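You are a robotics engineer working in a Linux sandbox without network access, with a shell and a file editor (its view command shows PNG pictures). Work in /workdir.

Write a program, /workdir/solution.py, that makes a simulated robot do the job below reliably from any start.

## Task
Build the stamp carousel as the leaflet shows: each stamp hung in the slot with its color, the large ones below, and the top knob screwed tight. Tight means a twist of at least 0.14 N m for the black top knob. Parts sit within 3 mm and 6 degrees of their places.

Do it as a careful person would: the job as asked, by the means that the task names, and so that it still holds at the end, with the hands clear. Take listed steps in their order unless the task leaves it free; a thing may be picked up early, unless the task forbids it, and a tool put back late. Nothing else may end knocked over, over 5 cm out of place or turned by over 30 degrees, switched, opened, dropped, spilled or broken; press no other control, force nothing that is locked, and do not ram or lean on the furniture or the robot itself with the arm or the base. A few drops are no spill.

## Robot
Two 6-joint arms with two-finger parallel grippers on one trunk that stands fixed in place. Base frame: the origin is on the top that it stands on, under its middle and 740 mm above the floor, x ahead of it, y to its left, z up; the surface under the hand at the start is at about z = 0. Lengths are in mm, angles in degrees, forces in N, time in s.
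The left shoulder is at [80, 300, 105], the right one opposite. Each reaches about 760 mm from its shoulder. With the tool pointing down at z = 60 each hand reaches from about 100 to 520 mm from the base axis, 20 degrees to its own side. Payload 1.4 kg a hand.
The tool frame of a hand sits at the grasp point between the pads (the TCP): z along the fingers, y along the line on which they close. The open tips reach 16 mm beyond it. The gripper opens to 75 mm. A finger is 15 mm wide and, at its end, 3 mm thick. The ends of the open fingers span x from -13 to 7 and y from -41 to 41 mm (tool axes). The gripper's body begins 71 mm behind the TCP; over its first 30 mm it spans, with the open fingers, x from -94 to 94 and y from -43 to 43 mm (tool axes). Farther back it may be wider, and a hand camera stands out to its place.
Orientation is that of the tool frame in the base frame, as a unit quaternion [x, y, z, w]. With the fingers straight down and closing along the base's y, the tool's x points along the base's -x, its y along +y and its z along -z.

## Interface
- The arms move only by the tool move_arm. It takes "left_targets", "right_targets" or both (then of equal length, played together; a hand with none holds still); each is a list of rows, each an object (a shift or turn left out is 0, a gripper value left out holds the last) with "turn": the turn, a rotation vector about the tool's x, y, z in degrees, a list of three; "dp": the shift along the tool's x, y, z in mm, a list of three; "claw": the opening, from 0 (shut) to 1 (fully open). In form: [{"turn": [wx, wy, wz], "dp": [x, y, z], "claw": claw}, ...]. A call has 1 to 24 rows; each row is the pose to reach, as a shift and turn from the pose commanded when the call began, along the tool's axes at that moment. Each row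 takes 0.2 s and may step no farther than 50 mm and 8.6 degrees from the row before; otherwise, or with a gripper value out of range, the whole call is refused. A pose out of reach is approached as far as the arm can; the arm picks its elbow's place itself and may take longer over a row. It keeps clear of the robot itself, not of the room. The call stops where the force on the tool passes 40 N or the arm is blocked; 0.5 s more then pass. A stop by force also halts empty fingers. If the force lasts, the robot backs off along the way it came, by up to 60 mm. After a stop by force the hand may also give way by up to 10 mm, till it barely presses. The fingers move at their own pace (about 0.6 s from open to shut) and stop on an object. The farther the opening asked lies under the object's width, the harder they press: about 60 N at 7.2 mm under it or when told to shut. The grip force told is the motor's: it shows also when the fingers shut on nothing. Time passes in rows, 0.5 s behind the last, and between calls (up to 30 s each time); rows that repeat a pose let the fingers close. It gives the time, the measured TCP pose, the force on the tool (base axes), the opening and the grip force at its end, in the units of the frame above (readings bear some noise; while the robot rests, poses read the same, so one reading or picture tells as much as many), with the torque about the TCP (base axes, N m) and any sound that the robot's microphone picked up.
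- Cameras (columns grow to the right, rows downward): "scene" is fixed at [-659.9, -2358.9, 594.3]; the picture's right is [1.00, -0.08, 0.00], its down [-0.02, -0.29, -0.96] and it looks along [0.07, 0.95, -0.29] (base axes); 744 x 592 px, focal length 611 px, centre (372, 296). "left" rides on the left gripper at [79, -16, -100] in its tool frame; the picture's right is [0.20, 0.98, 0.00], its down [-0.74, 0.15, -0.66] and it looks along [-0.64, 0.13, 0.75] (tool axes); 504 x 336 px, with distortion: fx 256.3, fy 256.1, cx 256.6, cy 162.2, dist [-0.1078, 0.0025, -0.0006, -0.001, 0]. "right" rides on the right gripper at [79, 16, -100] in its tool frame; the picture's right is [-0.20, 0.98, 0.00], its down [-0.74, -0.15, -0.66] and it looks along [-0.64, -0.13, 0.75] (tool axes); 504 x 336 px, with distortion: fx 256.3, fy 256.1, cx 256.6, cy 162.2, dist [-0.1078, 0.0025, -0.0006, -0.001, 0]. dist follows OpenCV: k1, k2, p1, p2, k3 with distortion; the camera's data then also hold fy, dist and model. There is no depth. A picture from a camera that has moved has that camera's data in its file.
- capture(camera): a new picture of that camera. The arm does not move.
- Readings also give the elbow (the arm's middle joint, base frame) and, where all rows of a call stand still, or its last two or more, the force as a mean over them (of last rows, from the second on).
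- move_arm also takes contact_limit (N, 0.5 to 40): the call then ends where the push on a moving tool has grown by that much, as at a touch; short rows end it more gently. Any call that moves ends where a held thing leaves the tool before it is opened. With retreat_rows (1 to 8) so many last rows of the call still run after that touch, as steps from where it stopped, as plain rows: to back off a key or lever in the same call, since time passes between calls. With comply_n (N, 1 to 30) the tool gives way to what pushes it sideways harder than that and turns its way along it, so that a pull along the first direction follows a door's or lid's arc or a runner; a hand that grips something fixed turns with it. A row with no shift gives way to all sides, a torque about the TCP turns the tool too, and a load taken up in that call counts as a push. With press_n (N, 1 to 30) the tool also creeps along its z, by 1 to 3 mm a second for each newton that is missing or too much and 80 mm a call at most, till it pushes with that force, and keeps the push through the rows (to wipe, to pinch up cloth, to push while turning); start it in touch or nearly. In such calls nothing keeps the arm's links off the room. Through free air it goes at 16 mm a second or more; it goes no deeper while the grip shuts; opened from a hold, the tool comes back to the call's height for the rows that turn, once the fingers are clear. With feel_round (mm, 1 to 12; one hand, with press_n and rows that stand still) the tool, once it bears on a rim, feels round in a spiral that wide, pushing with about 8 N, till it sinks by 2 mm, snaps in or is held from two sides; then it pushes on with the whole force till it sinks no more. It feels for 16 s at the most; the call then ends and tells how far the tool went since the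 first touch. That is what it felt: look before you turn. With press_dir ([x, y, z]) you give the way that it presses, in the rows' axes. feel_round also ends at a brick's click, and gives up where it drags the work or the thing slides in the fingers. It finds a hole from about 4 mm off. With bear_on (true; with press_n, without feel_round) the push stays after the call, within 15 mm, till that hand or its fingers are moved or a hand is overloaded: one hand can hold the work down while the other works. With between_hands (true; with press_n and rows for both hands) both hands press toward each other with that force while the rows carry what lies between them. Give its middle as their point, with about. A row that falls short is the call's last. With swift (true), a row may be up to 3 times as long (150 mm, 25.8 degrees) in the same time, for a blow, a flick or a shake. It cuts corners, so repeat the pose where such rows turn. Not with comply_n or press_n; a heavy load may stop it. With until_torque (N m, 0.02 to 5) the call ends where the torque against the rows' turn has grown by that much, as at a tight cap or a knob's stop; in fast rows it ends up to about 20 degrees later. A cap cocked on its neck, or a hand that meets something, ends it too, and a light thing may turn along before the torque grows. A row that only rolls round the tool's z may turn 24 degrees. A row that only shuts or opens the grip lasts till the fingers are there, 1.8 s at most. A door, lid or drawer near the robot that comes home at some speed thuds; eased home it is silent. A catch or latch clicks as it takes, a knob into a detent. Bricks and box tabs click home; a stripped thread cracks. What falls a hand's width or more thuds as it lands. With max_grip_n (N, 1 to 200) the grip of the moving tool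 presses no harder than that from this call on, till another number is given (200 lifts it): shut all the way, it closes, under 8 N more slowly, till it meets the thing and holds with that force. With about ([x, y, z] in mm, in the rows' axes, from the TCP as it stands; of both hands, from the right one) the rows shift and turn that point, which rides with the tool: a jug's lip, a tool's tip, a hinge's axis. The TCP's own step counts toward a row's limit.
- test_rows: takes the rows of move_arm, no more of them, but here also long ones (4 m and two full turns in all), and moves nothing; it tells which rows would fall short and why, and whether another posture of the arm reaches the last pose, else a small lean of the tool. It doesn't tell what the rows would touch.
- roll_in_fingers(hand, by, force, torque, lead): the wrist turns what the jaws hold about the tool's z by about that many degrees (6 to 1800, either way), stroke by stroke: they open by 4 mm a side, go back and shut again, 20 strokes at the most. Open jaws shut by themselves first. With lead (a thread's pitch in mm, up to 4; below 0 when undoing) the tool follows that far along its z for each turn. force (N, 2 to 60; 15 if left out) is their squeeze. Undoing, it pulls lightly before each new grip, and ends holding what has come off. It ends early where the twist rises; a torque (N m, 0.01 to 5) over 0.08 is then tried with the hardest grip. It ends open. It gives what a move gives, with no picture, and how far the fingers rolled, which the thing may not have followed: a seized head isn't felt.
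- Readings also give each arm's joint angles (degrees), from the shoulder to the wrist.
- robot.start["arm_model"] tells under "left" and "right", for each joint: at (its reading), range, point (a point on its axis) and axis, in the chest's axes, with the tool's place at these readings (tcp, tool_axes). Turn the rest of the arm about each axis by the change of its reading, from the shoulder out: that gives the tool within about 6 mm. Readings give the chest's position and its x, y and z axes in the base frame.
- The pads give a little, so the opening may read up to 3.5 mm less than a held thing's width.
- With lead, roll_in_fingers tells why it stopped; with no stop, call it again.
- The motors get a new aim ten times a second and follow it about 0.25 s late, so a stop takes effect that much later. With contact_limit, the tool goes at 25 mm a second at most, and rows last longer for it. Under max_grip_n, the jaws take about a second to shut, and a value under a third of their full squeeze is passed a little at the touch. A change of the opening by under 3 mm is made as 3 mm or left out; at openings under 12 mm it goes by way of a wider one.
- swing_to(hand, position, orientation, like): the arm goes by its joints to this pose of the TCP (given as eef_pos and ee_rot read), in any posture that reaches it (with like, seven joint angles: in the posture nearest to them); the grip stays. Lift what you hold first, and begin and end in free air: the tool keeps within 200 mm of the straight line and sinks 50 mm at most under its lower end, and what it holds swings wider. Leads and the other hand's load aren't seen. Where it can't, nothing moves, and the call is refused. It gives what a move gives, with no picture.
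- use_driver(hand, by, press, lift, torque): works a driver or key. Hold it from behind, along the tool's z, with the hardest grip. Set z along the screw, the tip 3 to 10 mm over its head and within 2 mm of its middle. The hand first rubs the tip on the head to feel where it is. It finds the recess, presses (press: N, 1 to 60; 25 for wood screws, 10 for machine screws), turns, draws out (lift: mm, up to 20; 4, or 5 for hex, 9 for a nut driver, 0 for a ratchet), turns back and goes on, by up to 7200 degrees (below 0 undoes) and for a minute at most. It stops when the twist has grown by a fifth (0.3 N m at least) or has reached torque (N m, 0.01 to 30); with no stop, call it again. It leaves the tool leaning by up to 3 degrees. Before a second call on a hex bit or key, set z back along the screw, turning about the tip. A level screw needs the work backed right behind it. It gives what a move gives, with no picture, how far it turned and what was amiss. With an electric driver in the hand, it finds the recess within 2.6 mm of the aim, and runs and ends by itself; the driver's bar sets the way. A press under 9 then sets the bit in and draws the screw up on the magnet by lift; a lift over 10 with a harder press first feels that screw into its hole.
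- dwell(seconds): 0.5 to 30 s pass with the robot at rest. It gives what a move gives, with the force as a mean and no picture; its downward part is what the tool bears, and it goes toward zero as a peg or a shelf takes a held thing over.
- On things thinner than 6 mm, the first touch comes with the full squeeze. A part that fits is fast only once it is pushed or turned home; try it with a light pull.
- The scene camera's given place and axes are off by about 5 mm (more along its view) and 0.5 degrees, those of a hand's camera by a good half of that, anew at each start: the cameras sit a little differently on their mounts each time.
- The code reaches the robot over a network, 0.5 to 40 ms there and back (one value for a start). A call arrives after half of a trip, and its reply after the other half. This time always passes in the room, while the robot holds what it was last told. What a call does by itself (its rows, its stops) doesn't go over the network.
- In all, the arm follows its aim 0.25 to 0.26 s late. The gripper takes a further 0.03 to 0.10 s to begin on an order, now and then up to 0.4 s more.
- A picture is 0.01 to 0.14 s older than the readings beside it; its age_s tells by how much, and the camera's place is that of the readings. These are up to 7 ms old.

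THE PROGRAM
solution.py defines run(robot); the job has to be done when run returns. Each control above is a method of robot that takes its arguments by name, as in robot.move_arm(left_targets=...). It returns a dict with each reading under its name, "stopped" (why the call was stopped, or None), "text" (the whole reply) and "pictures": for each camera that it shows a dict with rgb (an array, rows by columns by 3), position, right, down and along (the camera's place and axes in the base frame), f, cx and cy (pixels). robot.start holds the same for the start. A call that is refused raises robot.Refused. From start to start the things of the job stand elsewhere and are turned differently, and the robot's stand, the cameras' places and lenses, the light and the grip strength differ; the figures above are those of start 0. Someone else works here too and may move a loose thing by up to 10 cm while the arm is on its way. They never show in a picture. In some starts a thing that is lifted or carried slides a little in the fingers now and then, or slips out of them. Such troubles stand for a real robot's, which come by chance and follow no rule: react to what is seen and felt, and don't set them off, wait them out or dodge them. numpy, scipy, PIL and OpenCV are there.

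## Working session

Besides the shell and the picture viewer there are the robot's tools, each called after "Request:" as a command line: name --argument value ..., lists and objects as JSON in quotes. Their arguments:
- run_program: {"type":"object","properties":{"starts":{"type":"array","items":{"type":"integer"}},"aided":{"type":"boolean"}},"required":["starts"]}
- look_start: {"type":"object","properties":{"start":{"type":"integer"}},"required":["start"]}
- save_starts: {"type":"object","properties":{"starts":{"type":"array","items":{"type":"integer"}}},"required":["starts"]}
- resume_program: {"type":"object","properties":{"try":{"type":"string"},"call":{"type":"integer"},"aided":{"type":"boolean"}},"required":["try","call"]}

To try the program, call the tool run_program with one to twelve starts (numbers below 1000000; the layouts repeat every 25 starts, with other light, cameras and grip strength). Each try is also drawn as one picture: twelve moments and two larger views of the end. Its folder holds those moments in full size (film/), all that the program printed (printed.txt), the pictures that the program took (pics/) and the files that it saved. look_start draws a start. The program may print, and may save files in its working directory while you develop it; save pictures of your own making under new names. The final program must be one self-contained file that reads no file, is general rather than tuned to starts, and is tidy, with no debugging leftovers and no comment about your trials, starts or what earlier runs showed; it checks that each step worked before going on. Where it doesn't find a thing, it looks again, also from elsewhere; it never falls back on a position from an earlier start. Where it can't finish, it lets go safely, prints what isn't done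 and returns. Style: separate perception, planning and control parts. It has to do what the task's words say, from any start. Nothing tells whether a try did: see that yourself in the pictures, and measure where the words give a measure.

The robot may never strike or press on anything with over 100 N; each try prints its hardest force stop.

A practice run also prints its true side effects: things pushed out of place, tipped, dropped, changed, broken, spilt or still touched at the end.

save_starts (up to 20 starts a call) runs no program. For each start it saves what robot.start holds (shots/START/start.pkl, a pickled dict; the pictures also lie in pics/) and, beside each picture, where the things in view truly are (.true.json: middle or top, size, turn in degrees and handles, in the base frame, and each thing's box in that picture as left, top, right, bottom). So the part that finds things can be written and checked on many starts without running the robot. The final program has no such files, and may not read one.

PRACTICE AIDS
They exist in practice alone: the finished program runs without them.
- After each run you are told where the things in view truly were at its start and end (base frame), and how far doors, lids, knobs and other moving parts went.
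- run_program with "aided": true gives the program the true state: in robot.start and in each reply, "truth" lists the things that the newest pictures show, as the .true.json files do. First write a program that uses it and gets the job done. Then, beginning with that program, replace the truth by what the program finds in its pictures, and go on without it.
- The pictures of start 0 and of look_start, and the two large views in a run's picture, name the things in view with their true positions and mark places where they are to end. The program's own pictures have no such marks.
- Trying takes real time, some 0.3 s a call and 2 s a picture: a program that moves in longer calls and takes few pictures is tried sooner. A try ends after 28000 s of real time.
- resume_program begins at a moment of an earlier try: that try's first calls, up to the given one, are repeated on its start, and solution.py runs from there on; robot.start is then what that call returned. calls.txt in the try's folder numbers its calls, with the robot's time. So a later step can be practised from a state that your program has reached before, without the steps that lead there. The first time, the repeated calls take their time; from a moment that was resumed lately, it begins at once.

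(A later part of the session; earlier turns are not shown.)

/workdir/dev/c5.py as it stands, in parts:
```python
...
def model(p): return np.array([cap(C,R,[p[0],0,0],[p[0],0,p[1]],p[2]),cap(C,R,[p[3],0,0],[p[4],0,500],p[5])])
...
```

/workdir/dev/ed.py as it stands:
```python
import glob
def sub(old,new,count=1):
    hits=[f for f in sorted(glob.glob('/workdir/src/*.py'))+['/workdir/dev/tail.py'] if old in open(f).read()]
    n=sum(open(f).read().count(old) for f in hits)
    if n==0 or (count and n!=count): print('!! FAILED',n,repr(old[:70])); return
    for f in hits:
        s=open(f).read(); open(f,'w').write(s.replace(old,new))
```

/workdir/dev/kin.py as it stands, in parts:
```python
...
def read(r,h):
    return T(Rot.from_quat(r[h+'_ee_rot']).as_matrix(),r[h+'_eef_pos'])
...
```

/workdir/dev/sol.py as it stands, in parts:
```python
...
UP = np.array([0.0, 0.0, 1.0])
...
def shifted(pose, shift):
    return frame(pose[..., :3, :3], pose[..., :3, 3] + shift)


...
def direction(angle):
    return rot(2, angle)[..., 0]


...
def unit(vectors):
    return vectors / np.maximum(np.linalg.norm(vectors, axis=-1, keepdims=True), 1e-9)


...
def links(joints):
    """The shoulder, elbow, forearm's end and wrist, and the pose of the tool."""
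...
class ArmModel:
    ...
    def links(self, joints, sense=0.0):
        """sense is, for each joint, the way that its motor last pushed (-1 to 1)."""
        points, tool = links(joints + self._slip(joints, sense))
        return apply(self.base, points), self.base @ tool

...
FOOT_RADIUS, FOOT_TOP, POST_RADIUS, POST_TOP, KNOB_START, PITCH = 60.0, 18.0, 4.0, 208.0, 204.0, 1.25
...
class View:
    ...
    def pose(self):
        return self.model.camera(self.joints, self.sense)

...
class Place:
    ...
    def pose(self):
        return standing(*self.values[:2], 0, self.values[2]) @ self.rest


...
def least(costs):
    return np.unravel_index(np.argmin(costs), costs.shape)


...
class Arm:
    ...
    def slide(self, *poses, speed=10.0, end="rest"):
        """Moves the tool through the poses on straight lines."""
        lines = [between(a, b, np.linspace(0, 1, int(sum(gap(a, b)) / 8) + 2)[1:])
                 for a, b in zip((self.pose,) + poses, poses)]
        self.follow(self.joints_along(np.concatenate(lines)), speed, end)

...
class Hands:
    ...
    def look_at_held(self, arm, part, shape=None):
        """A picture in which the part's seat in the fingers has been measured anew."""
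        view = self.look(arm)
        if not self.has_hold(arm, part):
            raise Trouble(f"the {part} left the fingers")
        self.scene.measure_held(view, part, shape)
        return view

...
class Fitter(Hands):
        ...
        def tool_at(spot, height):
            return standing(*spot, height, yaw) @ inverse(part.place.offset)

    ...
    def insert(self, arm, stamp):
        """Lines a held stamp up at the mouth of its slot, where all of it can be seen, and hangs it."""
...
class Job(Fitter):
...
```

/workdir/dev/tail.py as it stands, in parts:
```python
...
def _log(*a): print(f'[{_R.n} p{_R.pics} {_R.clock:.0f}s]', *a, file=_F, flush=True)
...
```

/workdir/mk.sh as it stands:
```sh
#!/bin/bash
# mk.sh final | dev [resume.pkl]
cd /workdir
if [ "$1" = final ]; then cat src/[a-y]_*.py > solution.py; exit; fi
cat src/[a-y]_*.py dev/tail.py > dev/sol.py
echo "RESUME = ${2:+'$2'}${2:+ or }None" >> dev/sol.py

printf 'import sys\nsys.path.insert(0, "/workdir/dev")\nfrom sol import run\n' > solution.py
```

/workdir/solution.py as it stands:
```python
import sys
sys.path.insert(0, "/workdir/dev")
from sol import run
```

```bash
cd /workdir; for r in 042_start217 041_start215 041_start214 042_start219 042_start221 038_start211; do echo $r; grep -n "POST\|tapped\|caught\|holds" runs/$r/trace.txt | cut -c1-100 | sed 's/ cost.*//; s/^[0-9]*:\[[0-9]* p/[p/; s/ [0-9]*s\]/]/' | tr -s ' ' | tr '\n' ';' | sed 's/POST/\nPOST/g'; echo; done
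```

```text
042_start217
[p40] 
POST left long sleeve;[p75] tapped in [ 0.9 3.3 199.2];[p75] caught True [ -1.1 1.2 200.2];[p79] 
POST left large wheel;[p80] tapped in [ -1.3 1.5 197.5];[p80] caught True [ -0.9 1. 196.6];[p141] 
POST left short sleeve;[p142] tapped in [ -0.6 1. 198.1];[p142] caught True [ 0.4 0.5 198.9];[p146] 
POST right small wheel;[p147] tapped in [ -0.8 0.9 197.8];[p147] caught True [ -0.9 0.9 197.4];[p196] 
POST right collar;[p231] tapped in [ -2.1 2.3 201.2];[p231] caught True [ -0.3 0.1 201.8];[p235] 
POST left knob;[p236] tapped in [ 0.1 -0. 204.2];[p236] caught True [ 0. -0.1 204. ];[p236] thread holds True [ 0.9 -0. 203.9];
041_start215
[p35] 
POST left long sleeve;[p37] tapped in [ 0.3 -1.7 206.6];[p37] caught True [ 0.5 -1.8 203.8];[p41] 
POST left large wheel;[p53] tapped in [ -1.3 0.8 199.4];[p53] caught True [ -1.4 0.3 198.7];[p105] 
POST left short sleeve;[p106] tapped in [ -1.3 0.3 199.4];[p106] caught True [ -0.8 1.4 199.6];[p110] 
POST left small wheel;[p111] tapped in [ -1.2 0.9 199.5];[p111] caught True [ -1.5 0.7 198.8];[p151] 
POST left collar;[p152] tapped in [ -1.1 0.1 200.6];[p152] caught True [ -0.4 0.8 200.7];[p156] 
POST left knob;[p157] tapped in [ -0.9 0.3 204.4];[p157] caught True [ -0.8 0.5 204.6];[p157] thread holds True [ -0.8 0.9 203.9];
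041_start214
[p36] 
POST right long sleeve;[p43] tapped in [ -1.5 -0.8 199.1];[p43] caught True [ -1.1 -0.5 200.1];[p55] 
POST left large wheel;[p56] tapped in [ -1. 1.2 197.8];[p56] caught True [ -0.3 0.9 197.2];[p126] 
POST left short sleeve;[p128] tapped in [ 0.2 0.4 201.4];[p128] caught True [ -0.5 -0.6 202.7];[p132] 
POST left small wheel;[p133] tapped in [ -0.2 -0.2 198.6];[p133] caught True [ -0.6 -0.3 198.1];[p184] 
POST right collar;[p185] tapped in [ -2. -2.1 197.6];[p185] caught True [ -1.8 -2.2 197.9];[p189] 
POST right knob;[p190] tapped in [ -1.2 -1.3 206.6];[p190] caught False [ 0.2 -0.5 206.7];[p191] tapped in [ -2.6 -1.6 206.8];[p191] caught False [ -0.6 -1.6 206.6];[p192] tapped in [ -1.9 0.2 206.7];[p192] caught False [ 0.1 1. 206.1];[p193] tapped in [ -2.1 -3.8 206.7];[p193] caught False [ -0.9 -3.6 206.7];[p194] tapped in [ -3.4 -0.5 206.6];[p194] caught False [ -2. 0.4 206.3];[p198] tapped in [ -5.1 -2.6 206.3];[p198] caught False [ -4.1 -1. 206.2];[p199] tapped in [ 0.2 1.2 205.4];[p199] caught True [ -0.1 2.1 202.7];[p199] thread holds True [ 1. 0.2 202.9];
042_start219
[p38] 
POST left long sleeve;[p46] tapped in [ -1.7 1.3 199.1];[p46] caught True [ -1.6 1.2 199.4];[p50] 
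POST left large wheel;[p52] tapped in [ -1.2 1.2 199.1];[p52] caught True [ -1.2 1.6 198.4];[p113] 
POST left short sleeve;[p114] tapped in [ -1.4 1.6 200.1];[p114] caught True [ -0.4 0.6 201.7];[p118] 
POST right small wheel;[p119] tapped in [ -0.5 -1. 200.7];[p119] caught True [ -0.7 -0.7 201.5];[p166] 
POST right collar;[p167] tapped in [ -1.1 -2.3 200.6];[p167] caught True [ -1. -2.6 200.1];[p171] 
POST left knob;[p172] tapped in [ -0.6 1.7 205.4];[p172] caught True [ -0.5 1. 204.5];[p172] thread holds True [ -0.5 1.4 205.1];
042_start221
[p35] 
POST right long sleeve;[p42] tapped in [ -2. -1.3 199.9];[p42] caught True [ -1.9 -1.6 200.4];[p50] 
POST right large wheel;[p51] tapped in [ -1.6 -0.7 199.3];[p51] caught True [ -1.4 -0.9 198.7];[p103] 
POST right short sleeve;[p104] tapped in [ -1.2 -1. 200.4];[p104] caught True [ -0.5 -1. 201.2];[p108] 
POST right small wheel;[p109] tapped in [ -0.6 -1.1 199.6];[p109] caught True [ -1.2 -0.1 199.5];[p153] 
POST right collar;[p154] tapped in [ -0.4 0.7 200.1];[p154] caught True [ 0.2 0.3 200.7];[p158] 
POST right knob;[p159] tapped in [ 0.8 0. 203.6];[p159] caught True [ 0.1 1. 203.6];[p159] thread holds True [ 0.9 -0.5 203.5];
038_start211
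[p35] 
POST right long sleeve;[p43] tapped in [ -2.4 0.9 198.9];[p43] caught True [ -2.1 0.2 199.6];[p55] 
POST right large wheel;[p56] tapped in [ -1.6 0.2 197.8];[p56] caught True [ -1. -0. 197.8];[p105] 
POST right short sleeve;[p106] tapped in [ -0.5 -0.3 199.7];[p106] caught True [ -0.6 0.7 200.1];[p110] 
POST right small wheel;[p111] tapped in [ -1.2 1. 199.5];[p111] caught True [ -1.1 0.3 199.1];[p160] 
POST right collar;[p161] tapped in [ -1.6 -0.7 199.4];[p161] caught True [ -1.2 -0.9 199.2];[p165] 
POST right knob;[p169] tapped in [ 0.5 0.9 203.9];[p169] caught True [ 0.1 1.4 204. ];
```

```bash
cd /workdir; cat >> dev/tail.py <<'E'
if _os.path.exists('/workdir/dev/EXP'): exec(open('/workdir/dev/EXP').read())
E
cat > dev/EXP <<'E'
def _map(self, arm, part, tool_at):
    centre = self.scene.pose[:2, 3] + self.post_shifts[arm.hand]
    _log('centre shift', self.post_shifts[arm.hand])
    for radius, depth, step in ((0, 9, 1.0), (3, 6, 1.5), (5, 6, 1.5)):
        rows = []
        for dx in np.arange(-3, 3.1) * step:
            row = []
            for dy in np.arange(-3, 3.1) * step:
                spot = centre + [dx, dy]
                arm.slide(tool_at(spot, POST_TOP + 8), tool_at(spot, POST_TOP + 3), speed=5)
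                tried = part.pose[:2, 3] - self.scene.pose[:2, 3]
                stir = [tool_at(spot + radius * direction(a)[:2], POST_TOP - depth) for a in np.arange(0, 451, 45)] if radius else []
                arm.slide(tool_at(spot, POST_TOP - depth), *stir, tool_at(spot, POST_TOP - 9), speed=2.5, end="push")
                at = part.pose[:3, 3] - self.scene.pose[:3, 3]
                row.append(f'{at[2]:.1f}({at[0]:+.1f},{at[1]:+.1f})')
                arm.slide(shifted(arm.pose, (POST_TOP + 8 - at[2]) * UP), speed=5, end="touch")
            self.look_at_held(arm, part)
            rows.append(' '.join(row))
        _log('MAP', radius, depth, step, '\n' + '\n'.join(rows))
    raise SystemExit
Job.feel_for_post = _map
E
ls runs/042_start220/st | sort -n | tail -12 | tr '\n' ' '; ls runs/042_start217/st | sort -n | tr '\n' ' ' | cut -c1-400; grep -n POST runs/042_start217/trace.txt | cut -c1-80; ./mk.sh dev /workdir/runs/042_start220/st/667.pkl
```

```text
604.pkl 614.pkl 643.pkl 650.pkl 659.pkl 667.pkl 834.pkl 1000.pkl 1166.pkl 1174.pkl 1184.pkl 1373.pkl 115.pkl 123.pkl 276.pkl 284.pkl 298.pkl 301.pkl 305.pkl 310.pkl 315.pkl 319.pkl 322.pkl 333.pkl 347.pkl 355.pkl 366.pkl 374.pkl 385.pkl 395.pkl 407.pkl 415.pkl 427.pkl 446.pkl 456.pkl 467.pkl 476.pkl 488.pkl 510.pkl 533.pkl 542.pkl 555.pkl 563.pkl 578.pkl 588.pkl 605.pkl 608.pkl 613.pkl 621.pkl 632.pkl 640.pkl 652.pkl 662.pkl 673.pkl 681.pkl 695.pkl 717.pkl 729.pkl 737.pkl 749.pkl 765.pkl 779.pkl 
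18:[123 p40 271s] POST left long sleeve cost 0.2 tilt 60 way 0 ang 0.0 [ 0.  0. 
64:[284 p79 582s] POST left large wheel cost 3.1 tilt 46 way 0 ang 0.0 [  0.    
257:[563 p141 1154s] POST left short sleeve cost 0.0 tilt 40 way 0 ang 0.0 [  0.
269:[588 p146 1200s] POST right small wheel cost 0.0 tilt 33 way 0 ang 0.0 [  0.
411:[828 p196 1665s] POST right collar cost 0.2 tilt 40 way 0 ang 0.0 [  0.   0.
457:[987 p235 1960s] POST left knob cost 0.2 tilt 42 way 0 ang 0.0 [  0.   0. 19
```

Request:
resume_program --try "042_start220" --call 667 --aided true

```text
start 220: the program ran to its end; ended at 3082 s after 563 calls; force stops 0; side effects: sc knob is still touched; picture: runs/043_start220/film.png
truly, at the start (base frame, mm): long wooden sleeve middle [493.0, -46.0, 33.0], turned -76.0 degrees; large stamp wheel middle [421.0, 227.0, 15.0], turned -14.0 degrees; large red stamp middle [146.0, 296.0, 32.0], turned -74.0 degrees; large blue stamp middle [362.0, 399.0, 32.0], turned -59.0 degrees; large yellow stamp middle [272.0, 303.0, 32.0], turned -138.0 degrees; large purple stamp middle [230.0, 139.0, 32.0], turned -84.0 degrees; large pink stamp middle [376.0, 479.0, 32.0], turned -13.0 degrees; large teal stamp middle [185.0, 227.0, 32.0], turned 72.0 degrees; large orange stamp middle [177.0, 418.0, 32.0], turned 142.0 degrees; short wooden sleeve middle [440.0, -5.0, 23.0], turned 113.0 degrees; small stamp wheel middle [445.0, -218.0, 15.0], turned -76.0 degrees; small black stamp middle [199.0, -245.0, 29.0], turned 6.0 degrees; small orange stamp middle [157.0, 133.0, 29.0], turned 136.0 degrees; small green stamp middle [474.0, 86.0, 29.0], turned 127.0 degrees; small red stamp middle [224.0, 12.0, 29.0], turned 7.0 degrees; small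 blue stamp middle [186.0, -205.0, 29.0], turned 154.0 degrees
truly, at the end (base frame, mm): long wooden sleeve middle [334.0, 38.0, 51.0], turned -24.0 degrees; large stamp wheel middle [334.0, 38.0, 98.0], turned 58.0 degrees; large blue stamp middle [317.0, 105.0, 75.0], turned -167.0 degrees; large yellow stamp middle [274.0, 75.0, 75.0], turned -121.0 degrees; large purple stamp middle [266.0, 22.0, 75.0], turned -78.0 degrees; large pink stamp middle [350.0, -29.0, 75.0], turned 13.0 degrees; large teal stamp middle [393.0, 2.0, 75.0], turned 59.0 degrees; large orange stamp middle [403.0, 54.0, 75.0], turned 103.0 degrees; short wooden sleeve middle [334.0, 38.0, 136.0], turned 130.0 degrees; small stamp wheel middle [334.0, 38.0, 173.0], turned -7.0 degrees; small black stamp middle [384.0, 32.0, 153.0], turned 82.0 degrees; small orange stamp middle [365.0, 79.0, 153.0], turned 143.0 degrees; small green stamp middle [314.0, 86.0, 153.0], turned -156.0 degrees; small red stamp middle [283.0, 46.0, 153.0], turned -96.0 degrees; small blue stamp middle [303.0, -3.0, 153.0], turned -39.0 degrees; small yellow stamp middle [354.0, -9.0, 153.0], turned 23.0 degrees
calls 1230 pics 22 clock 3082 real 1427 cpu 6
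```

```bash
cd /workdir; grep -v held runs/043_start220/trace.txt
```

```text
[667 p0 0s] POST right knob cost 1.6 tilt 35 way 0 ang 0.0 [  0.   0. 196.]
[670 p1 1351s] centre shift [-1.7 -0.4]
[824 p8 1735s] MAP 0 9 1.0 
207.9(-4.4,-2.4) 207.6(-4.2,-1.2) 207.7(-3.6,-0.3) 207.5(-4.3,+0.8) 207.7(-4.3,+1.5) 207.5(-3.7,+2.6) 207.7(-4.3,+3.2)
207.8(-2.3,-2.8) 207.7(-3.0,-1.9) 207.7(-2.8,-0.1) 207.7(-3.2,+0.4) 207.7(-3.3,+1.5) 207.8(-3.2,+2.4) 207.4(-4.0,+3.5)
207.7(-2.7,-2.2) 207.8(-1.9,-1.8) 207.6(-2.4,-0.5) 207.3(-2.6,+0.3) 207.3(-2.7,+1.5) 207.5(-2.9,+2.3) 207.4(-2.4,+3.1)
207.7(-1.1,-2.9) 207.7(-1.2,-1.9) 207.7(-1.2,-0.2) 207.6(-1.7,+0.6) 207.5(-1.7,+1.4) 207.5(-1.6,+2.5) 206.6(-0.7,+4.1)
207.8(-0.8,-2.6) 207.7(+0.3,-2.2) 207.8(-0.6,-0.3) 207.8(-0.2,+0.6) 204.3(-0.8,+1.6) 204.5(-0.2,+1.5) 207.7(-1.5,+3.1)
207.8(+0.1,-2.8) 207.6(-0.0,-2.1) 207.8(-0.1,-1.2) 207.7(+1.1,-0.1) 204.6(-0.1,+1.6) 204.4(-0.3,+1.9) 206.9(-0.7,+1.8)
207.7(+0.6,-3.3) 207.5(+0.5,-2.5) 207.8(+0.9,-1.2) 207.9(+1.3,-0.3) 207.6(+1.4,+0.8) 204.2(+0.1,+2.1) 204.1(-0.0,+2.2)
[1027 p15 2354s] MAP 3 6 1.5 
207.5(-2.0,-1.5) 207.8(-2.3,+0.5) 207.6(-2.2,+1.0) 204.2(-1.3,+2.7) 207.8(-2.2,+4.1) 207.9(-2.0,+5.5) 207.8(-2.6,+6.4)
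207.4(+0.4,-3.7) 204.3(+0.1,+1.8) 204.4(-0.4,+2.3) 204.4(-0.4,+2.2) 204.5(-1.2,+2.9) 207.8(-1.5,+5.2) 208.0(-0.8,+6.6)
207.6(+0.4,-2.7) 207.8(+1.0,-0.7) 204.4(+0.0,+1.7) 204.6(-0.1,+1.4) 204.3(-1.2,+2.4) 208.0(+0.8,+5.4) 208.0(-0.7,+6.5)
207.8(+3.7,-3.3) 207.9(+0.6,-1.2) 204.7(+0.1,+1.4) 204.6(+0.0,+1.0) 204.8(-0.3,+1.4) 204.4(-0.9,+2.2) 207.9(+1.1,+5.4)
207.8(+3.9,-4.3) 208.0(+2.8,-0.9) 208.0(+3.1,+1.1) 208.1(+2.6,+1.9) 204.6(-0.9,+1.3) 204.7(-0.2,+1.1) 204.9(-0.6,+1.4)
207.8(+5.3,-4.3) 208.0(+4.1,-1.1) 208.1(+5.1,+1.5) 208.1(+5.2,+1.6) 207.9(+3.9,+3.3) 208.1(+3.5,+5.8) 208.4(+5.6,+6.3)
208.0(+7.6,-3.3) 208.0(+6.5,-0.5) 208.3(+6.0,+0.8) 208.2(+6.7,+2.2) 208.4(+6.2,+4.8) 208.1(+5.5,+5.2) 208.5(+6.0,+7.3)
[1230 p22 3082s] MAP 5 6 1.5 
207.6(-1.4,-3.1) 204.7(-1.1,+1.5) 204.7(-0.8,+0.9) 204.5(-0.8,+1.5) 204.6(-1.2,+1.7) 207.8(-1.5,+4.3) 208.1(-2.1,+7.5)
207.7(+1.4,-3.4) 207.6(-2.1,+1.2) 204.6(-0.9,+1.1) 204.8(-1.1,+1.3) 204.5(-1.2,+1.5) 208.0(-0.8,+4.4) 208.0(-1.4,+7.0)
207.6(+0.6,-3.8) 204.6(-0.9,+0.6) 204.6(-0.8,+0.4) 204.7(-1.0,+0.9) 204.6(-1.5,+1.1) 208.1(-0.2,+4.9) 208.1(+1.1,+5.7)
207.9(+3.1,-3.4) 204.6(-1.0,+0.5) 204.5(-0.5,+0.1) 204.6(-0.8,+0.5) 204.8(-1.2,+0.5) 204.6(-1.3,+0.9) 208.4(+2.1,+6.2)
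208.1(+5.2,-3.8) 204.4(-0.9,-0.2) 204.5(-0.7,-0.7) 204.4(-0.8,-0.8) 208.3(+4.8,+2.3) 208.3(+4.5,+4.1) 208.2(+3.5,+6.1)
208.0(+3.7,-2.8) 208.0(+5.9,-2.0) 204.5(-0.8,-0.8) 208.2(+6.5,+1.0) 208.2(+4.7,+4.4) 208.4(+6.2,+4.0) 208.3(+5.2,+5.2)
208.1(+7.6,-3.6) 208.1(+6.3,-2.0) 208.2(+6.4,-0.5) 208.5(+8.2,+1.8) 208.3(+6.5,+3.2) 208.3(+7.7,+3.9) 208.3(+7.0,+6.2)
```

```bash
cd /workdir; cp -r src /tmp/src_042; python3 - <<'E'
import sys; sys.path.insert(0,'dev')
from ed import sub
sub('''"""Taps the part on the post's tip, each time where the post is likeliest, until it slips on."""''','''"""Stirs the part lightly on the post's tip, each time where the post is likeliest, until it slips on."""''')
sub('''        for attempt in range(40):
            spot = spots[least(-cv2.GaussianBlur(odds, (0, 0), 2))]''','''        spiral = direction(np.arange(0, 721, 45))[:, :2] * np.linspace(0, 5, 17)[:, None]
        for attempt in range(14):
            spot = spots[least(-cv2.GaussianBlur(odds, (0, 0), 3))]''')
sub('''            arm.slide(tool_at(spot, POST_TOP - 9), speed=2.5, end="push")
            caught''','''            arm.slide(*(tool_at(spot + shift, POST_TOP - 6) for shift in spiral), tool_at(spot, POST_TOP - 9),
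                      speed=2.5, end="push")
            caught''')
sub('''odds *= 1 - 0.85 * np.exp(-(np.linalg.norm(spots - tried, axis=-1) / 1.6) ** 4)''','''odds *= 1 - 0.7 * np.exp(-(np.linalg.norm(spots - tried, axis=-1) / 3) ** 4)''')
E
cat > dev/EXP <<'E'
def _map(self, arm, part, tool_at):
    centre = self.scene.pose[:2, 3] + self.post_shifts[arm.hand]
    spiral = direction(np.arange(0, 721, 45))[:, :2] * np.linspace(0, 5, 17)[:, None]
    _log('centre shift', self.post_shifts[arm.hand])
    for radius, depth, step in ((5, 6, 2),):
        rows = []
        for dx in np.arange(-2, 2.1) * step:
            row = []
            for dy in np.arange(-2, 2.1) * step:
                spot = centre + [dx, dy]
                arm.slide(tool_at(spot, POST_TOP + 8), tool_at(spot, POST_TOP + 3), speed=5)
                arm.slide(*(tool_at(spot + shift, POST_TOP - 6) for shift in spiral), tool_at(spot, POST_TOP - 9), speed=2.5, end="push")
                at = part.pose[:3, 3] - self.scene.pose[:3, 3]
                row.append(f'{at[2]:.1f}({at[0]:+.1f},{at[1]:+.1f})')
                arm.slide(shifted(arm.pose, (POST_TOP + 8 - at[2]) * UP), speed=5, end="touch")
                self.look_at_held(arm, part)
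            rows.append(' '.join(row))
        _log('MAP', radius, depth, step, '\n' + '\n'.join(rows))
    raise SystemExit
Job.feel_for_post = _map
E
./mk.sh dev /workdir/runs/042_start217/st/123.pkl; cat src/a_geometry.py | head -60
```

```text
import copy
import functools
import itertools
from contextlib import contextmanager, suppress
from dataclasses import dataclass, field, replace

import cv2
import numpy as np
from scipy.optimize import linear_sum_assignment
from scipy.spatial.transform import Rotation

# ======================================================================================
# Geometry. Lengths are in mm, angles in degrees; poses are 4 x 4 matrices (or stacks).
# ======================================================================================

RAD = np.pi / 180
UP = np.array([0.0, 0.0, 1.0])


def rot(axis, angle):
    """Rotation matrices about the axis 0, 1 or 2, for one angle or an array of them."""
    angle = np.asarray(angle, float) * RAD
    i, j = (axis + 1) % 3, (axis + 2) % 3
    matrix = np.zeros(angle.shape + (3, 3))
    matrix[..., axis, axis] = 1
    matrix[..., i, i] = matrix[..., j, j] = np.cos(angle)
    matrix[..., j, i] = np.sin(angle)
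    matrix[..., i, j] = -np.sin(angle)
    return matrix


def frame(rotation=np.eye(3), position=(0.0, 0.0, 0.0)):
    rotation, position = np.asarray(rotation, float), np.asarray(position, float)
    pose = np.zeros(np.broadcast_shapes(rotation.shape[:-2], position.shape[:-1]) + (4, 4))
    pose[..., :3, :3] = rotation
    pose[..., :3, 3] = position
    pose[..., 3, 3] = 1
    return pose


def standing(x, y, z=0.0, yaw=0.0):
    return frame(rot(2, yaw), np.stack(np.broadcast_arrays(x, y, z), -1))


def inverse(pose):
    back = np.swapaxes(pose[..., :3, :3], -1, -2)
    return frame(back, -(back @ pose[..., :3, 3:])[..., 0])


def apply(pose, points):
    """Points (n x 3) of a pose's frame in the parent frame, for each pose of a stack."""
    return np.asarray(points, float) @ np.swapaxes(pose[..., :3, :3], -1, -2) + pose[..., None, :3, 3]


def shifted(pose, shift):
    return frame(pose[..., :3, :3], pose[..., :3, 3] + shift)


def from_twist(twist):
    """The pose for a shift and a rotation vector, given as six numbers."""
```

Request:
resume_program --try "042_start217" --call 123 --aided true

```text
start 217: the program ran to its end; ended at 542 s after 105 calls; force stops 0; side effects: sc sleeve low is still touched; picture: runs/044_start217/film.png
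truly, at the start (base frame, mm): long wooden sleeve middle [456.0, -45.0, 33.0], turned 65.0 degrees; large stamp wheel middle [384.0, 153.0, 15.0], turned -90.0 degrees; large red stamp middle [156.0, 363.0, 32.0], turned 96.0 degrees; large blue stamp middle [242.0, 276.0, 32.0], turned 24.0 degrees; large yellow stamp middle [455.0, 356.0, 32.0], turned -108.0 degrees; large purple stamp middle [189.0, 204.0, 32.0], turned 103.0 degrees; large green stamp middle [420.0, 32.0, 32.0], turned -174.0 degrees; large pink stamp middle [137.0, 9.0, 32.0], turned -162.0 degrees; large teal stamp middle [362.0, -203.0, 32.0], turned -150.0 degrees; large orange stamp middle [120.0, -62.0, 32.0], turned 81.0 degrees; short wooden sleeve middle [492.0, 4.0, 23.0], turned 19.0 degrees; small stamp wheel middle [424.0, -313.0, 15.0], turned 180.0 degrees; small black stamp middle [226.0, -366.0, 29.0], turned -178.0 degrees; small orange stamp middle [428.0, -146.0, 29.0], turned -29.0 degrees; small green stamp middle [154.0, -247.0, 29.0], turned -16.0 degrees; small red stamp middle [396.0, -422.0, 29.0], turned 154.0 degrees
truly, at the end (base frame, mm): long wooden sleeve middle [343.0, -59.0, 248.0], turned 56.0 degrees; large stamp wheel middle [384.0, 153.0, 15.0], turned -90.0 degrees; large red stamp middle [156.0, 363.0, 32.0], turned 96.0 degrees; large blue stamp middle [242.0, 276.0, 32.0], turned 24.0 degrees; large purple stamp middle [189.0, 204.0, 32.0], turned 103.0 degrees; large green stamp middle [420.0, 32.0, 32.0], turned -174.0 degrees; large pink stamp middle [137.0, 9.0, 32.0], turned -162.0 degrees; large teal stamp middle [362.0, -203.0, 32.0], turned -150.0 degrees; large orange stamp middle [120.0, -62.0, 32.0], turned 81.0 degrees; short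 wooden sleeve middle [492.0, 4.0, 23.0], turned 19.0 degrees; small stamp wheel middle [424.0, -313.0, 15.0], turned 180.0 degrees; small black stamp middle [226.0, -366.0, 29.0], turned -178.0 degrees; small orange stamp middle [428.0, -146.0, 29.0], turned -29.0 degrees; small green stamp middle [154.0, -247.0, 29.0], turned -16.0 degrees; small red stamp middle [396.0, -422.0, 29.0], turned 154.0 degrees; small yellow stamp middle [262.0, -213.0, 29.0], turned -135.0 degrees
calls 228 pics 26 clock 542 real 152 cpu 2
```

```bash
cd /workdir; cut -c1-150 runs/044_start217/trace.txt
```

```text
[123 p0 0s] POST left long sleeve cost 0.2 tilt 60 way 0 ang 0.0 [ 0.  0. 18.]
[126 p1 277s]   held True sup 1.00 n 106 x1 [0.  0.1 0.  0.3 0.1 0.5] label 0.0 
[126 p1 277s] centre shift [0. 0.]
[130 p2 288s]   held True sup 0.90 n 106 x1 [-0.   0.  -0.  -0.2 -0.1  2.8] label 0.0 
[134 p3 298s]   held True sup 0.83 n 106 x1 [ 0.   0.   0.   0.1 -0.   2.3] label 0.0 
[138 p4 309s]   held True sup 0.72 n 106 x7 [ 0.3 -0.2  0.  -0.3 -0.4  0.9] label 0.0 
[142 p5 320s]   held True sup 0.75 n 106 x7 [ 0.   0.   0.  -0.1 -0.1 -1. ] label 0.0 
[146 p6 331s]   held True sup 0.75 n 106 x7 [-0.2  0.4  0.   0.5  0.3 -0.8] label 0.0 
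[150 p7 341s]   held True sup 0.75 n 106 x7 [-0.2  0.3 -0.   0.8  0.6  0.1] label 0.0 
[154 p8 352s]   held True sup 0.80 n 106 x2 [-0.5  1.1  0.1  0.6 -0.   0.5] label 0.0 
[158 p9 362s]   held True sup 0.82 n 105 x1 [ 0.1  0.  -0.  -0.  -0.1  0.2] label 0.0 
[162 p10 373s]   held True sup 0.75 n 106 x7 [-0.5  0.7  0.   0.6  0.5  0.7] label 0.0 
[166 p11 384s]   held True sup 0.77 n 105 x7 [-0.1  0.3  0.   0.2 -0.   0.8] label 0.0 
[170 p12 394s]   held True sup 0.81 n 106 x1 [-0.2  0.2 -0.   0.5  0.5  0.6] label 0.0 
[174 p13 404s]   held True sup 0.84 n 105 x1 [-0.1  0.1  0.   0.3  0.2  0.7] label 0.0 
[178 p14 415s]   held True sup 0.80 n 105 x7 [-0.3  0.2 -0.   0.4  0.5  0.5] label 0.0 
[183 p15 426s]   held True sup 0.81 n 105 x1 [-1.   1.8  0.   1.7  0.8 -0.7] label 0.0 
[187 p16 437s]   held True sup 0.88 n 104 x1 [ 0.1 -0.1  0.  -0.3 -0.3  0.6] label 0.0 
[192 p17 448s]   held True sup 0.84 n 105 x1 [-0.3  0.4 -0.   0.6  0.4 -0.5] label 0.0 
[196 p18 458s]   held True sup 0.86 n 104 x1 [ 0.3 -0.2  0.  -0.4 -0.4  1.2] label 0.0 
[200 p19 469s]   held True sup 0.87 n 105 x1 [-0.2  0.2 -0.   0.4  0.2 -1.1] label 0.0 
[204 p20 479s]   held True sup 0.86 n 105 x1 [-0.1  0.1 -0.   0.2  0.2 -0.7] label 0.0 
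[208 p21 489s]   held True sup 0.85 n 104 x1 [-1.8  2.9  0.2  2.5  1.6 -1.1] label 0.0 
[212 p22 500s]   held True sup 0.89 n 104 x1 [-0.4  0.4 -0.   0.6  0.5 -0.3] label 0.0 
[216 p23 510s]   held True sup 0.92 n 104 x1 [-0.1  0.  -0.  -0.   0.   1. ] label 0.0 
[220 p24 520s]   held True sup 0.90 n 104 x1 [ 0.4 -0.4  0.  -0.5 -0.5  0.1] label 0.0 
[224 p25 531s]   held True sup 0.88 n 104 x1 [ 0.   0.  -0.  -0.   0.  -0.1] label 0.0 
[228 p26 542s]   held True sup 0.88 n 104 x1 [-0.1  0.2  0.   0.3  0.1 -2.3] label 0.0 
[228 p26 542s] MAP 5 6 2 
204.0(-2.3,-11.4) 207.6(+1.1,-6.0) 207.6(+0.5,-2.5) 207.1(+1.4,-1.7) 202.4(-1.3,+1.9)
204.2(-2.3,-11.6) 207.4(+3.3,-4.0) 207.4(+2.8,-2.9) 199.5(-1.4,+0.9) 201.4(-0.8,+2.3)
205.0(+3.0,-11.8) 207.3(+4.6,-3.9) 207.6(+4.2,-2.9) 199.6(+0.2,+1.0) 206.8(+3.9,+2.2)
207.1(+3.7,-6.9) 207.1(+4.8,-3.3) 206.8(+6.5,-1.3) 207.0(+4.8,-1.0) 201.9(+1.2,-0.2)
207.0(+8.0,-7.7) 205.4(+10.2,-6.0) 207.1(+6.5,-1.2) 207.0(+7.2,-1.0) 206.9(+6.6,+2.3)
```

```bash
cd /workdir; cat > dev/EXP <<'E'
def _map(self, arm, part, tool_at):
    centre = self.scene.pose[:2, 3] + self.post_shifts[arm.hand]
    back = -unit(self.scene.pose[:2, 3] - arm.model.links(arm.joints)[0][3][:2])
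    _log('centre shift', self.post_shifts[arm.hand], back)
    for radius, depth, step, turns, slant in ((5.5, 6, 2, 3, 0.65), (5, 4, 2, 3, 0.65)):
        spiral = direction(np.arange(0, 360 * turns + 1, 45))[:, :2] * np.linspace(0, radius, 8 * turns + 1)[:, None]
        rows = []
        for dx in np.arange(-2, 2.1) * step:
            row = []
            for dy in np.arange(-2, 2.1) * step:
                spot = centre + [dx - 1, dy + 1]
                arm.slide(tool_at(spot, POST_TOP + 8), tool_at(spot, POST_TOP + 3), speed=5)
                arm.slide(tool_at(spot, POST_TOP), *(tool_at(spot + shift + slant * depth * back, POST_TOP - depth) for shift in spiral), tool_at(spot + slant * depth * back, POST_TOP - 9), speed=3, end="push")
                at = part.pose[:3, 3] - self.scene.pose[:3, 3]
                row.append(f'{at[2]:.1f}({at[0]:+.1f},{at[1]:+.1f})')
                arm.slide(shifted(arm.pose, (POST_TOP + 8 - at[2]) * UP), speed=5, end="touch")
                self.look_at_held(arm, part)
            rows.append(' '.join(row))
        _log('MAP', radius, depth, step, '\n' + '\n'.join(rows))
    raise SystemExit
Job.feel_for_post = _map
E
./mk.sh dev /workdir/runs/042_start217/st/123.pkl
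```

```text
(no output)
```

Request:
resume_program --try "042_start217" --call 123 --aided true

```text
start 217: the program ran to its end; ended at 873 s after 253 calls; force stops 0; side effects: sc sleeve low is still touched; picture: runs/045_start217/film.png
truly, at the start (base frame, mm): long wooden sleeve middle [456.0, -45.0, 33.0], turned 65.0 degrees; large stamp wheel middle [384.0, 153.0, 15.0], turned -90.0 degrees; large red stamp middle [156.0, 363.0, 32.0], turned 96.0 degrees; large blue stamp middle [242.0, 276.0, 32.0], turned 24.0 degrees; large yellow stamp middle [455.0, 356.0, 32.0], turned -108.0 degrees; large purple stamp middle [189.0, 204.0, 32.0], turned 103.0 degrees; large green stamp middle [420.0, 32.0, 32.0], turned -174.0 degrees; large pink stamp middle [137.0, 9.0, 32.0], turned -162.0 degrees; large teal stamp middle [362.0, -203.0, 32.0], turned -150.0 degrees; large orange stamp middle [120.0, -62.0, 32.0], turned 81.0 degrees; short wooden sleeve middle [492.0, 4.0, 23.0], turned 19.0 degrees; small stamp wheel middle [424.0, -313.0, 15.0], turned 180.0 degrees; small black stamp middle [226.0, -366.0, 29.0], turned -178.0 degrees; small orange stamp middle [428.0, -146.0, 29.0], turned -29.0 degrees; small green stamp middle [154.0, -247.0, 29.0], turned -16.0 degrees; small red stamp middle [396.0, -422.0, 29.0], turned 154.0 degrees
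truly, at the end (base frame, mm): long wooden sleeve middle [340.0, -55.0, 249.0], turned 44.0 degrees; large stamp wheel middle [384.0, 153.0, 15.0], turned -90.0 degrees; large red stamp middle [156.0, 363.0, 32.0], turned 96.0 degrees; large blue stamp middle [242.0, 276.0, 32.0], turned 24.0 degrees; large purple stamp middle [189.0, 204.0, 32.0], turned 103.0 degrees; large green stamp middle [420.0, 32.0, 32.0], turned -174.0 degrees; large pink stamp middle [137.0, 9.0, 32.0], turned -162.0 degrees; large teal stamp middle [362.0, -203.0, 32.0], turned -150.0 degrees; large orange stamp middle [120.0, -62.0, 32.0], turned 81.0 degrees; short wooden sleeve middle [492.0, 4.0, 23.0], turned 19.0 degrees; small stamp wheel middle [424.0, -313.0, 15.0], turned 180.0 degrees; small black stamp middle [226.0, -366.0, 29.0], turned -178.0 degrees; small orange stamp middle [428.0, -146.0, 29.0], turned -29.0 degrees; small green stamp middle [154.0, -247.0, 29.0], turned -16.0 degrees; small red stamp middle [396.0, -422.0, 29.0], turned 154.0 degrees; small yellow stamp middle [262.0, -213.0, 29.0], turned -135.0 degrees
calls 376 pics 51 clock 873 real 303 cpu 4
```

```bash
cd /workdir; grep -v held runs/045_start217/trace.txt | cut -c1-150; grep held runs/045_start217/trace.txt | cut -d']' -f2 | cut -d'[' -f2 | tr -s ' ' | tr '\n' ';'
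```

```text
[123 p0 0s] POST left long sleeve cost 0.2 tilt 60 way 0 ang 0.0 [ 0.  0. 18.]
[126 p1 277s] centre shift [0. 0.] [-0.7  0.8]
[251 p26 579s] MAP 5.5 6 2 
207.3(-3.0,-3.5) 207.2(-4.4,-0.4) 202.8(-2.4,+2.4) 205.6(-1.9,+2.7) 207.1(-3.1,+5.8)
199.9(-1.1,-0.6) 207.0(-0.7,-0.2) 201.5(-2.1,+2.3) 206.6(-1.1,+3.0) 207.3(-2.8,+5.9)
207.1(+0.6,-4.1) 199.0(-1.3,+2.2) 205.7(-0.8,+1.4) 207.3(+0.4,+2.9) 207.2(+0.3,+5.8)
200.1(+0.9,-0.6) 200.8(+0.9,+0.2) 206.7(+1.4,+2.1) 202.0(-0.7,+2.1) 204.4(-0.5,+2.7)
199.5(+1.6,-0.7) 206.6(+4.2,-0.2) 206.6(+2.7,+3.8) 201.7(-0.1,+1.9) 206.8(+2.7,+5.8)
[376 p51 873s] MAP 5 4 2 
206.6(-4.2,-2.5) 206.9(-4.7,-0.6) 206.6(-3.8,+3.1) 206.0(-3.0,+3.3) 206.5(-3.9,+7.4)
206.6(-2.1,-2.9) 206.6(-2.4,-1.3) 200.8(-2.2,+2.9) 206.6(-0.4,+3.9) 206.3(-2.9,+4.6)
206.6(+0.0,-3.6) 206.5(+0.2,+0.7) 206.5(-0.3,+0.8) 206.5(+0.4,+2.9) 204.8(-1.2,+2.8)
198.7(+0.2,-1.8) 203.3(+1.3,-0.1) 206.8(+3.2,+1.6) 206.6(+2.9,+5.1) 202.9(-0.6,+3.2)
207.3(+5.4,-2.4) 206.9(+4.3,+0.6) 206.6(+2.7,+1.5) 206.6(+3.5,+4.2) 206.5(+5.0,+6.4)
-0. 0.1 0. 0.3 0.1 2. ; 0. -0. -0.1 -0.1 -0.1 1.1;-0.2 0.3 0. 0.4 0.4 2.1; 0.2 -0.3 0. -0.5 -0.3 0.5; 0. 0.2 -0. 0.1 -0.1 0.3; 0.1 -0.1 0. 0. 0. -0.1;-1.1 2.4 0.1 2.2 0.8 0.1; 0.1 0. 0. -0. -0.2 0.1; 0.2 -0.2 -0. -0.4 -0.4 0.3; 0.2 -0.2 0. -0.3 -0.2 -1. ; 0.1 -0.3 0. -0.3 -0.1 1. ;-0.4 0.4 -0. 0.6 0.4 -0.3;-0.2 0.2 -0. 0.3 0.2 -0.9; 0.2 -0.3 0.1 -0.2 -0.2 -0.1;-0.1 0. 0. 0.1 0.1 0.6; 0.1 0. 0. -0.1 -0.2 0.3;-1.1 2.1 0.1 1.6 0.8 0.6;-1.7 2.3 0.1 2.7 2.1 -0.3;-1.1 1.1 -0. 1.5 1.5 0.3;-0. 0.4 0.1 0. -0.4 -0. ; 0.1 -0. 0. -0.2 -0.2 -0.7;-2.3 3.3 0.2 3.5 2.3 2.7;-0.6 0.7 -0.1 0.7 0.8 1.3;-0.2 0.4 0.1 0.3 0.3 -0.4;-1. 1.5 -0. 1.4 0.8 -1. ;-0.2 0.2 -0. 0.3 0.3 1.1; 2.3 -2.8 0.5 -2.8 -2.1 -1. ;-1.8 2.2 -0.2 2.3 1.7 3.6;-0.4 0.6 -0.1 0.6 0.4 -0.9; 0.3 -0.4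 0. -0.4 -0.2 0.7;-0.2 0.4 -0. 0.4 0.2 1.3;-0. -0. 0. 0. -0.1 0.6;-0. 0.1 0. 0.1 0. -0.2;-0. -0. -0. -0.1 0. 0.9;-0. 0.1 -0. 0.1 0.1 -0.4; 0.1 -0.2 0. -0.2 -0.1 -0.1; 0. -0. -0. 0.1 -0. 0.6;-0.5 0.7 -0.1 0.7 0.5 -2.2; 0.4 -0.5 0.1 -0.6 -0.5 -1.4; 0.6 -0.9 0.1 -0.9 -0.5 -1.2;-0.4 0.5 -0.1 0.6 0.3 0.1; 0.3 1.1 0.2 0.7 -0.5 2.8;-2.9 3.5 0.1 4.3 2.7 7.4; 0.1 -0. -0.1 0. 0. 0.3; 0.2 -0.5 0. -0.5 -0.2 0.6;-0.7 1.7 0.3 1.8 0.9 -1.9; 0.4 -1. -0.2 -1.1 -0.6 2. ;-0. 0.1 0. 0.1 0. -0.2; 0.1 -0.1 -0. -0.2 -0. -1.3;-0. 0.2 -0.1 -0.2 -0.1 -0.5;-0. 0. 0. 0.1 0. 1.4;
```

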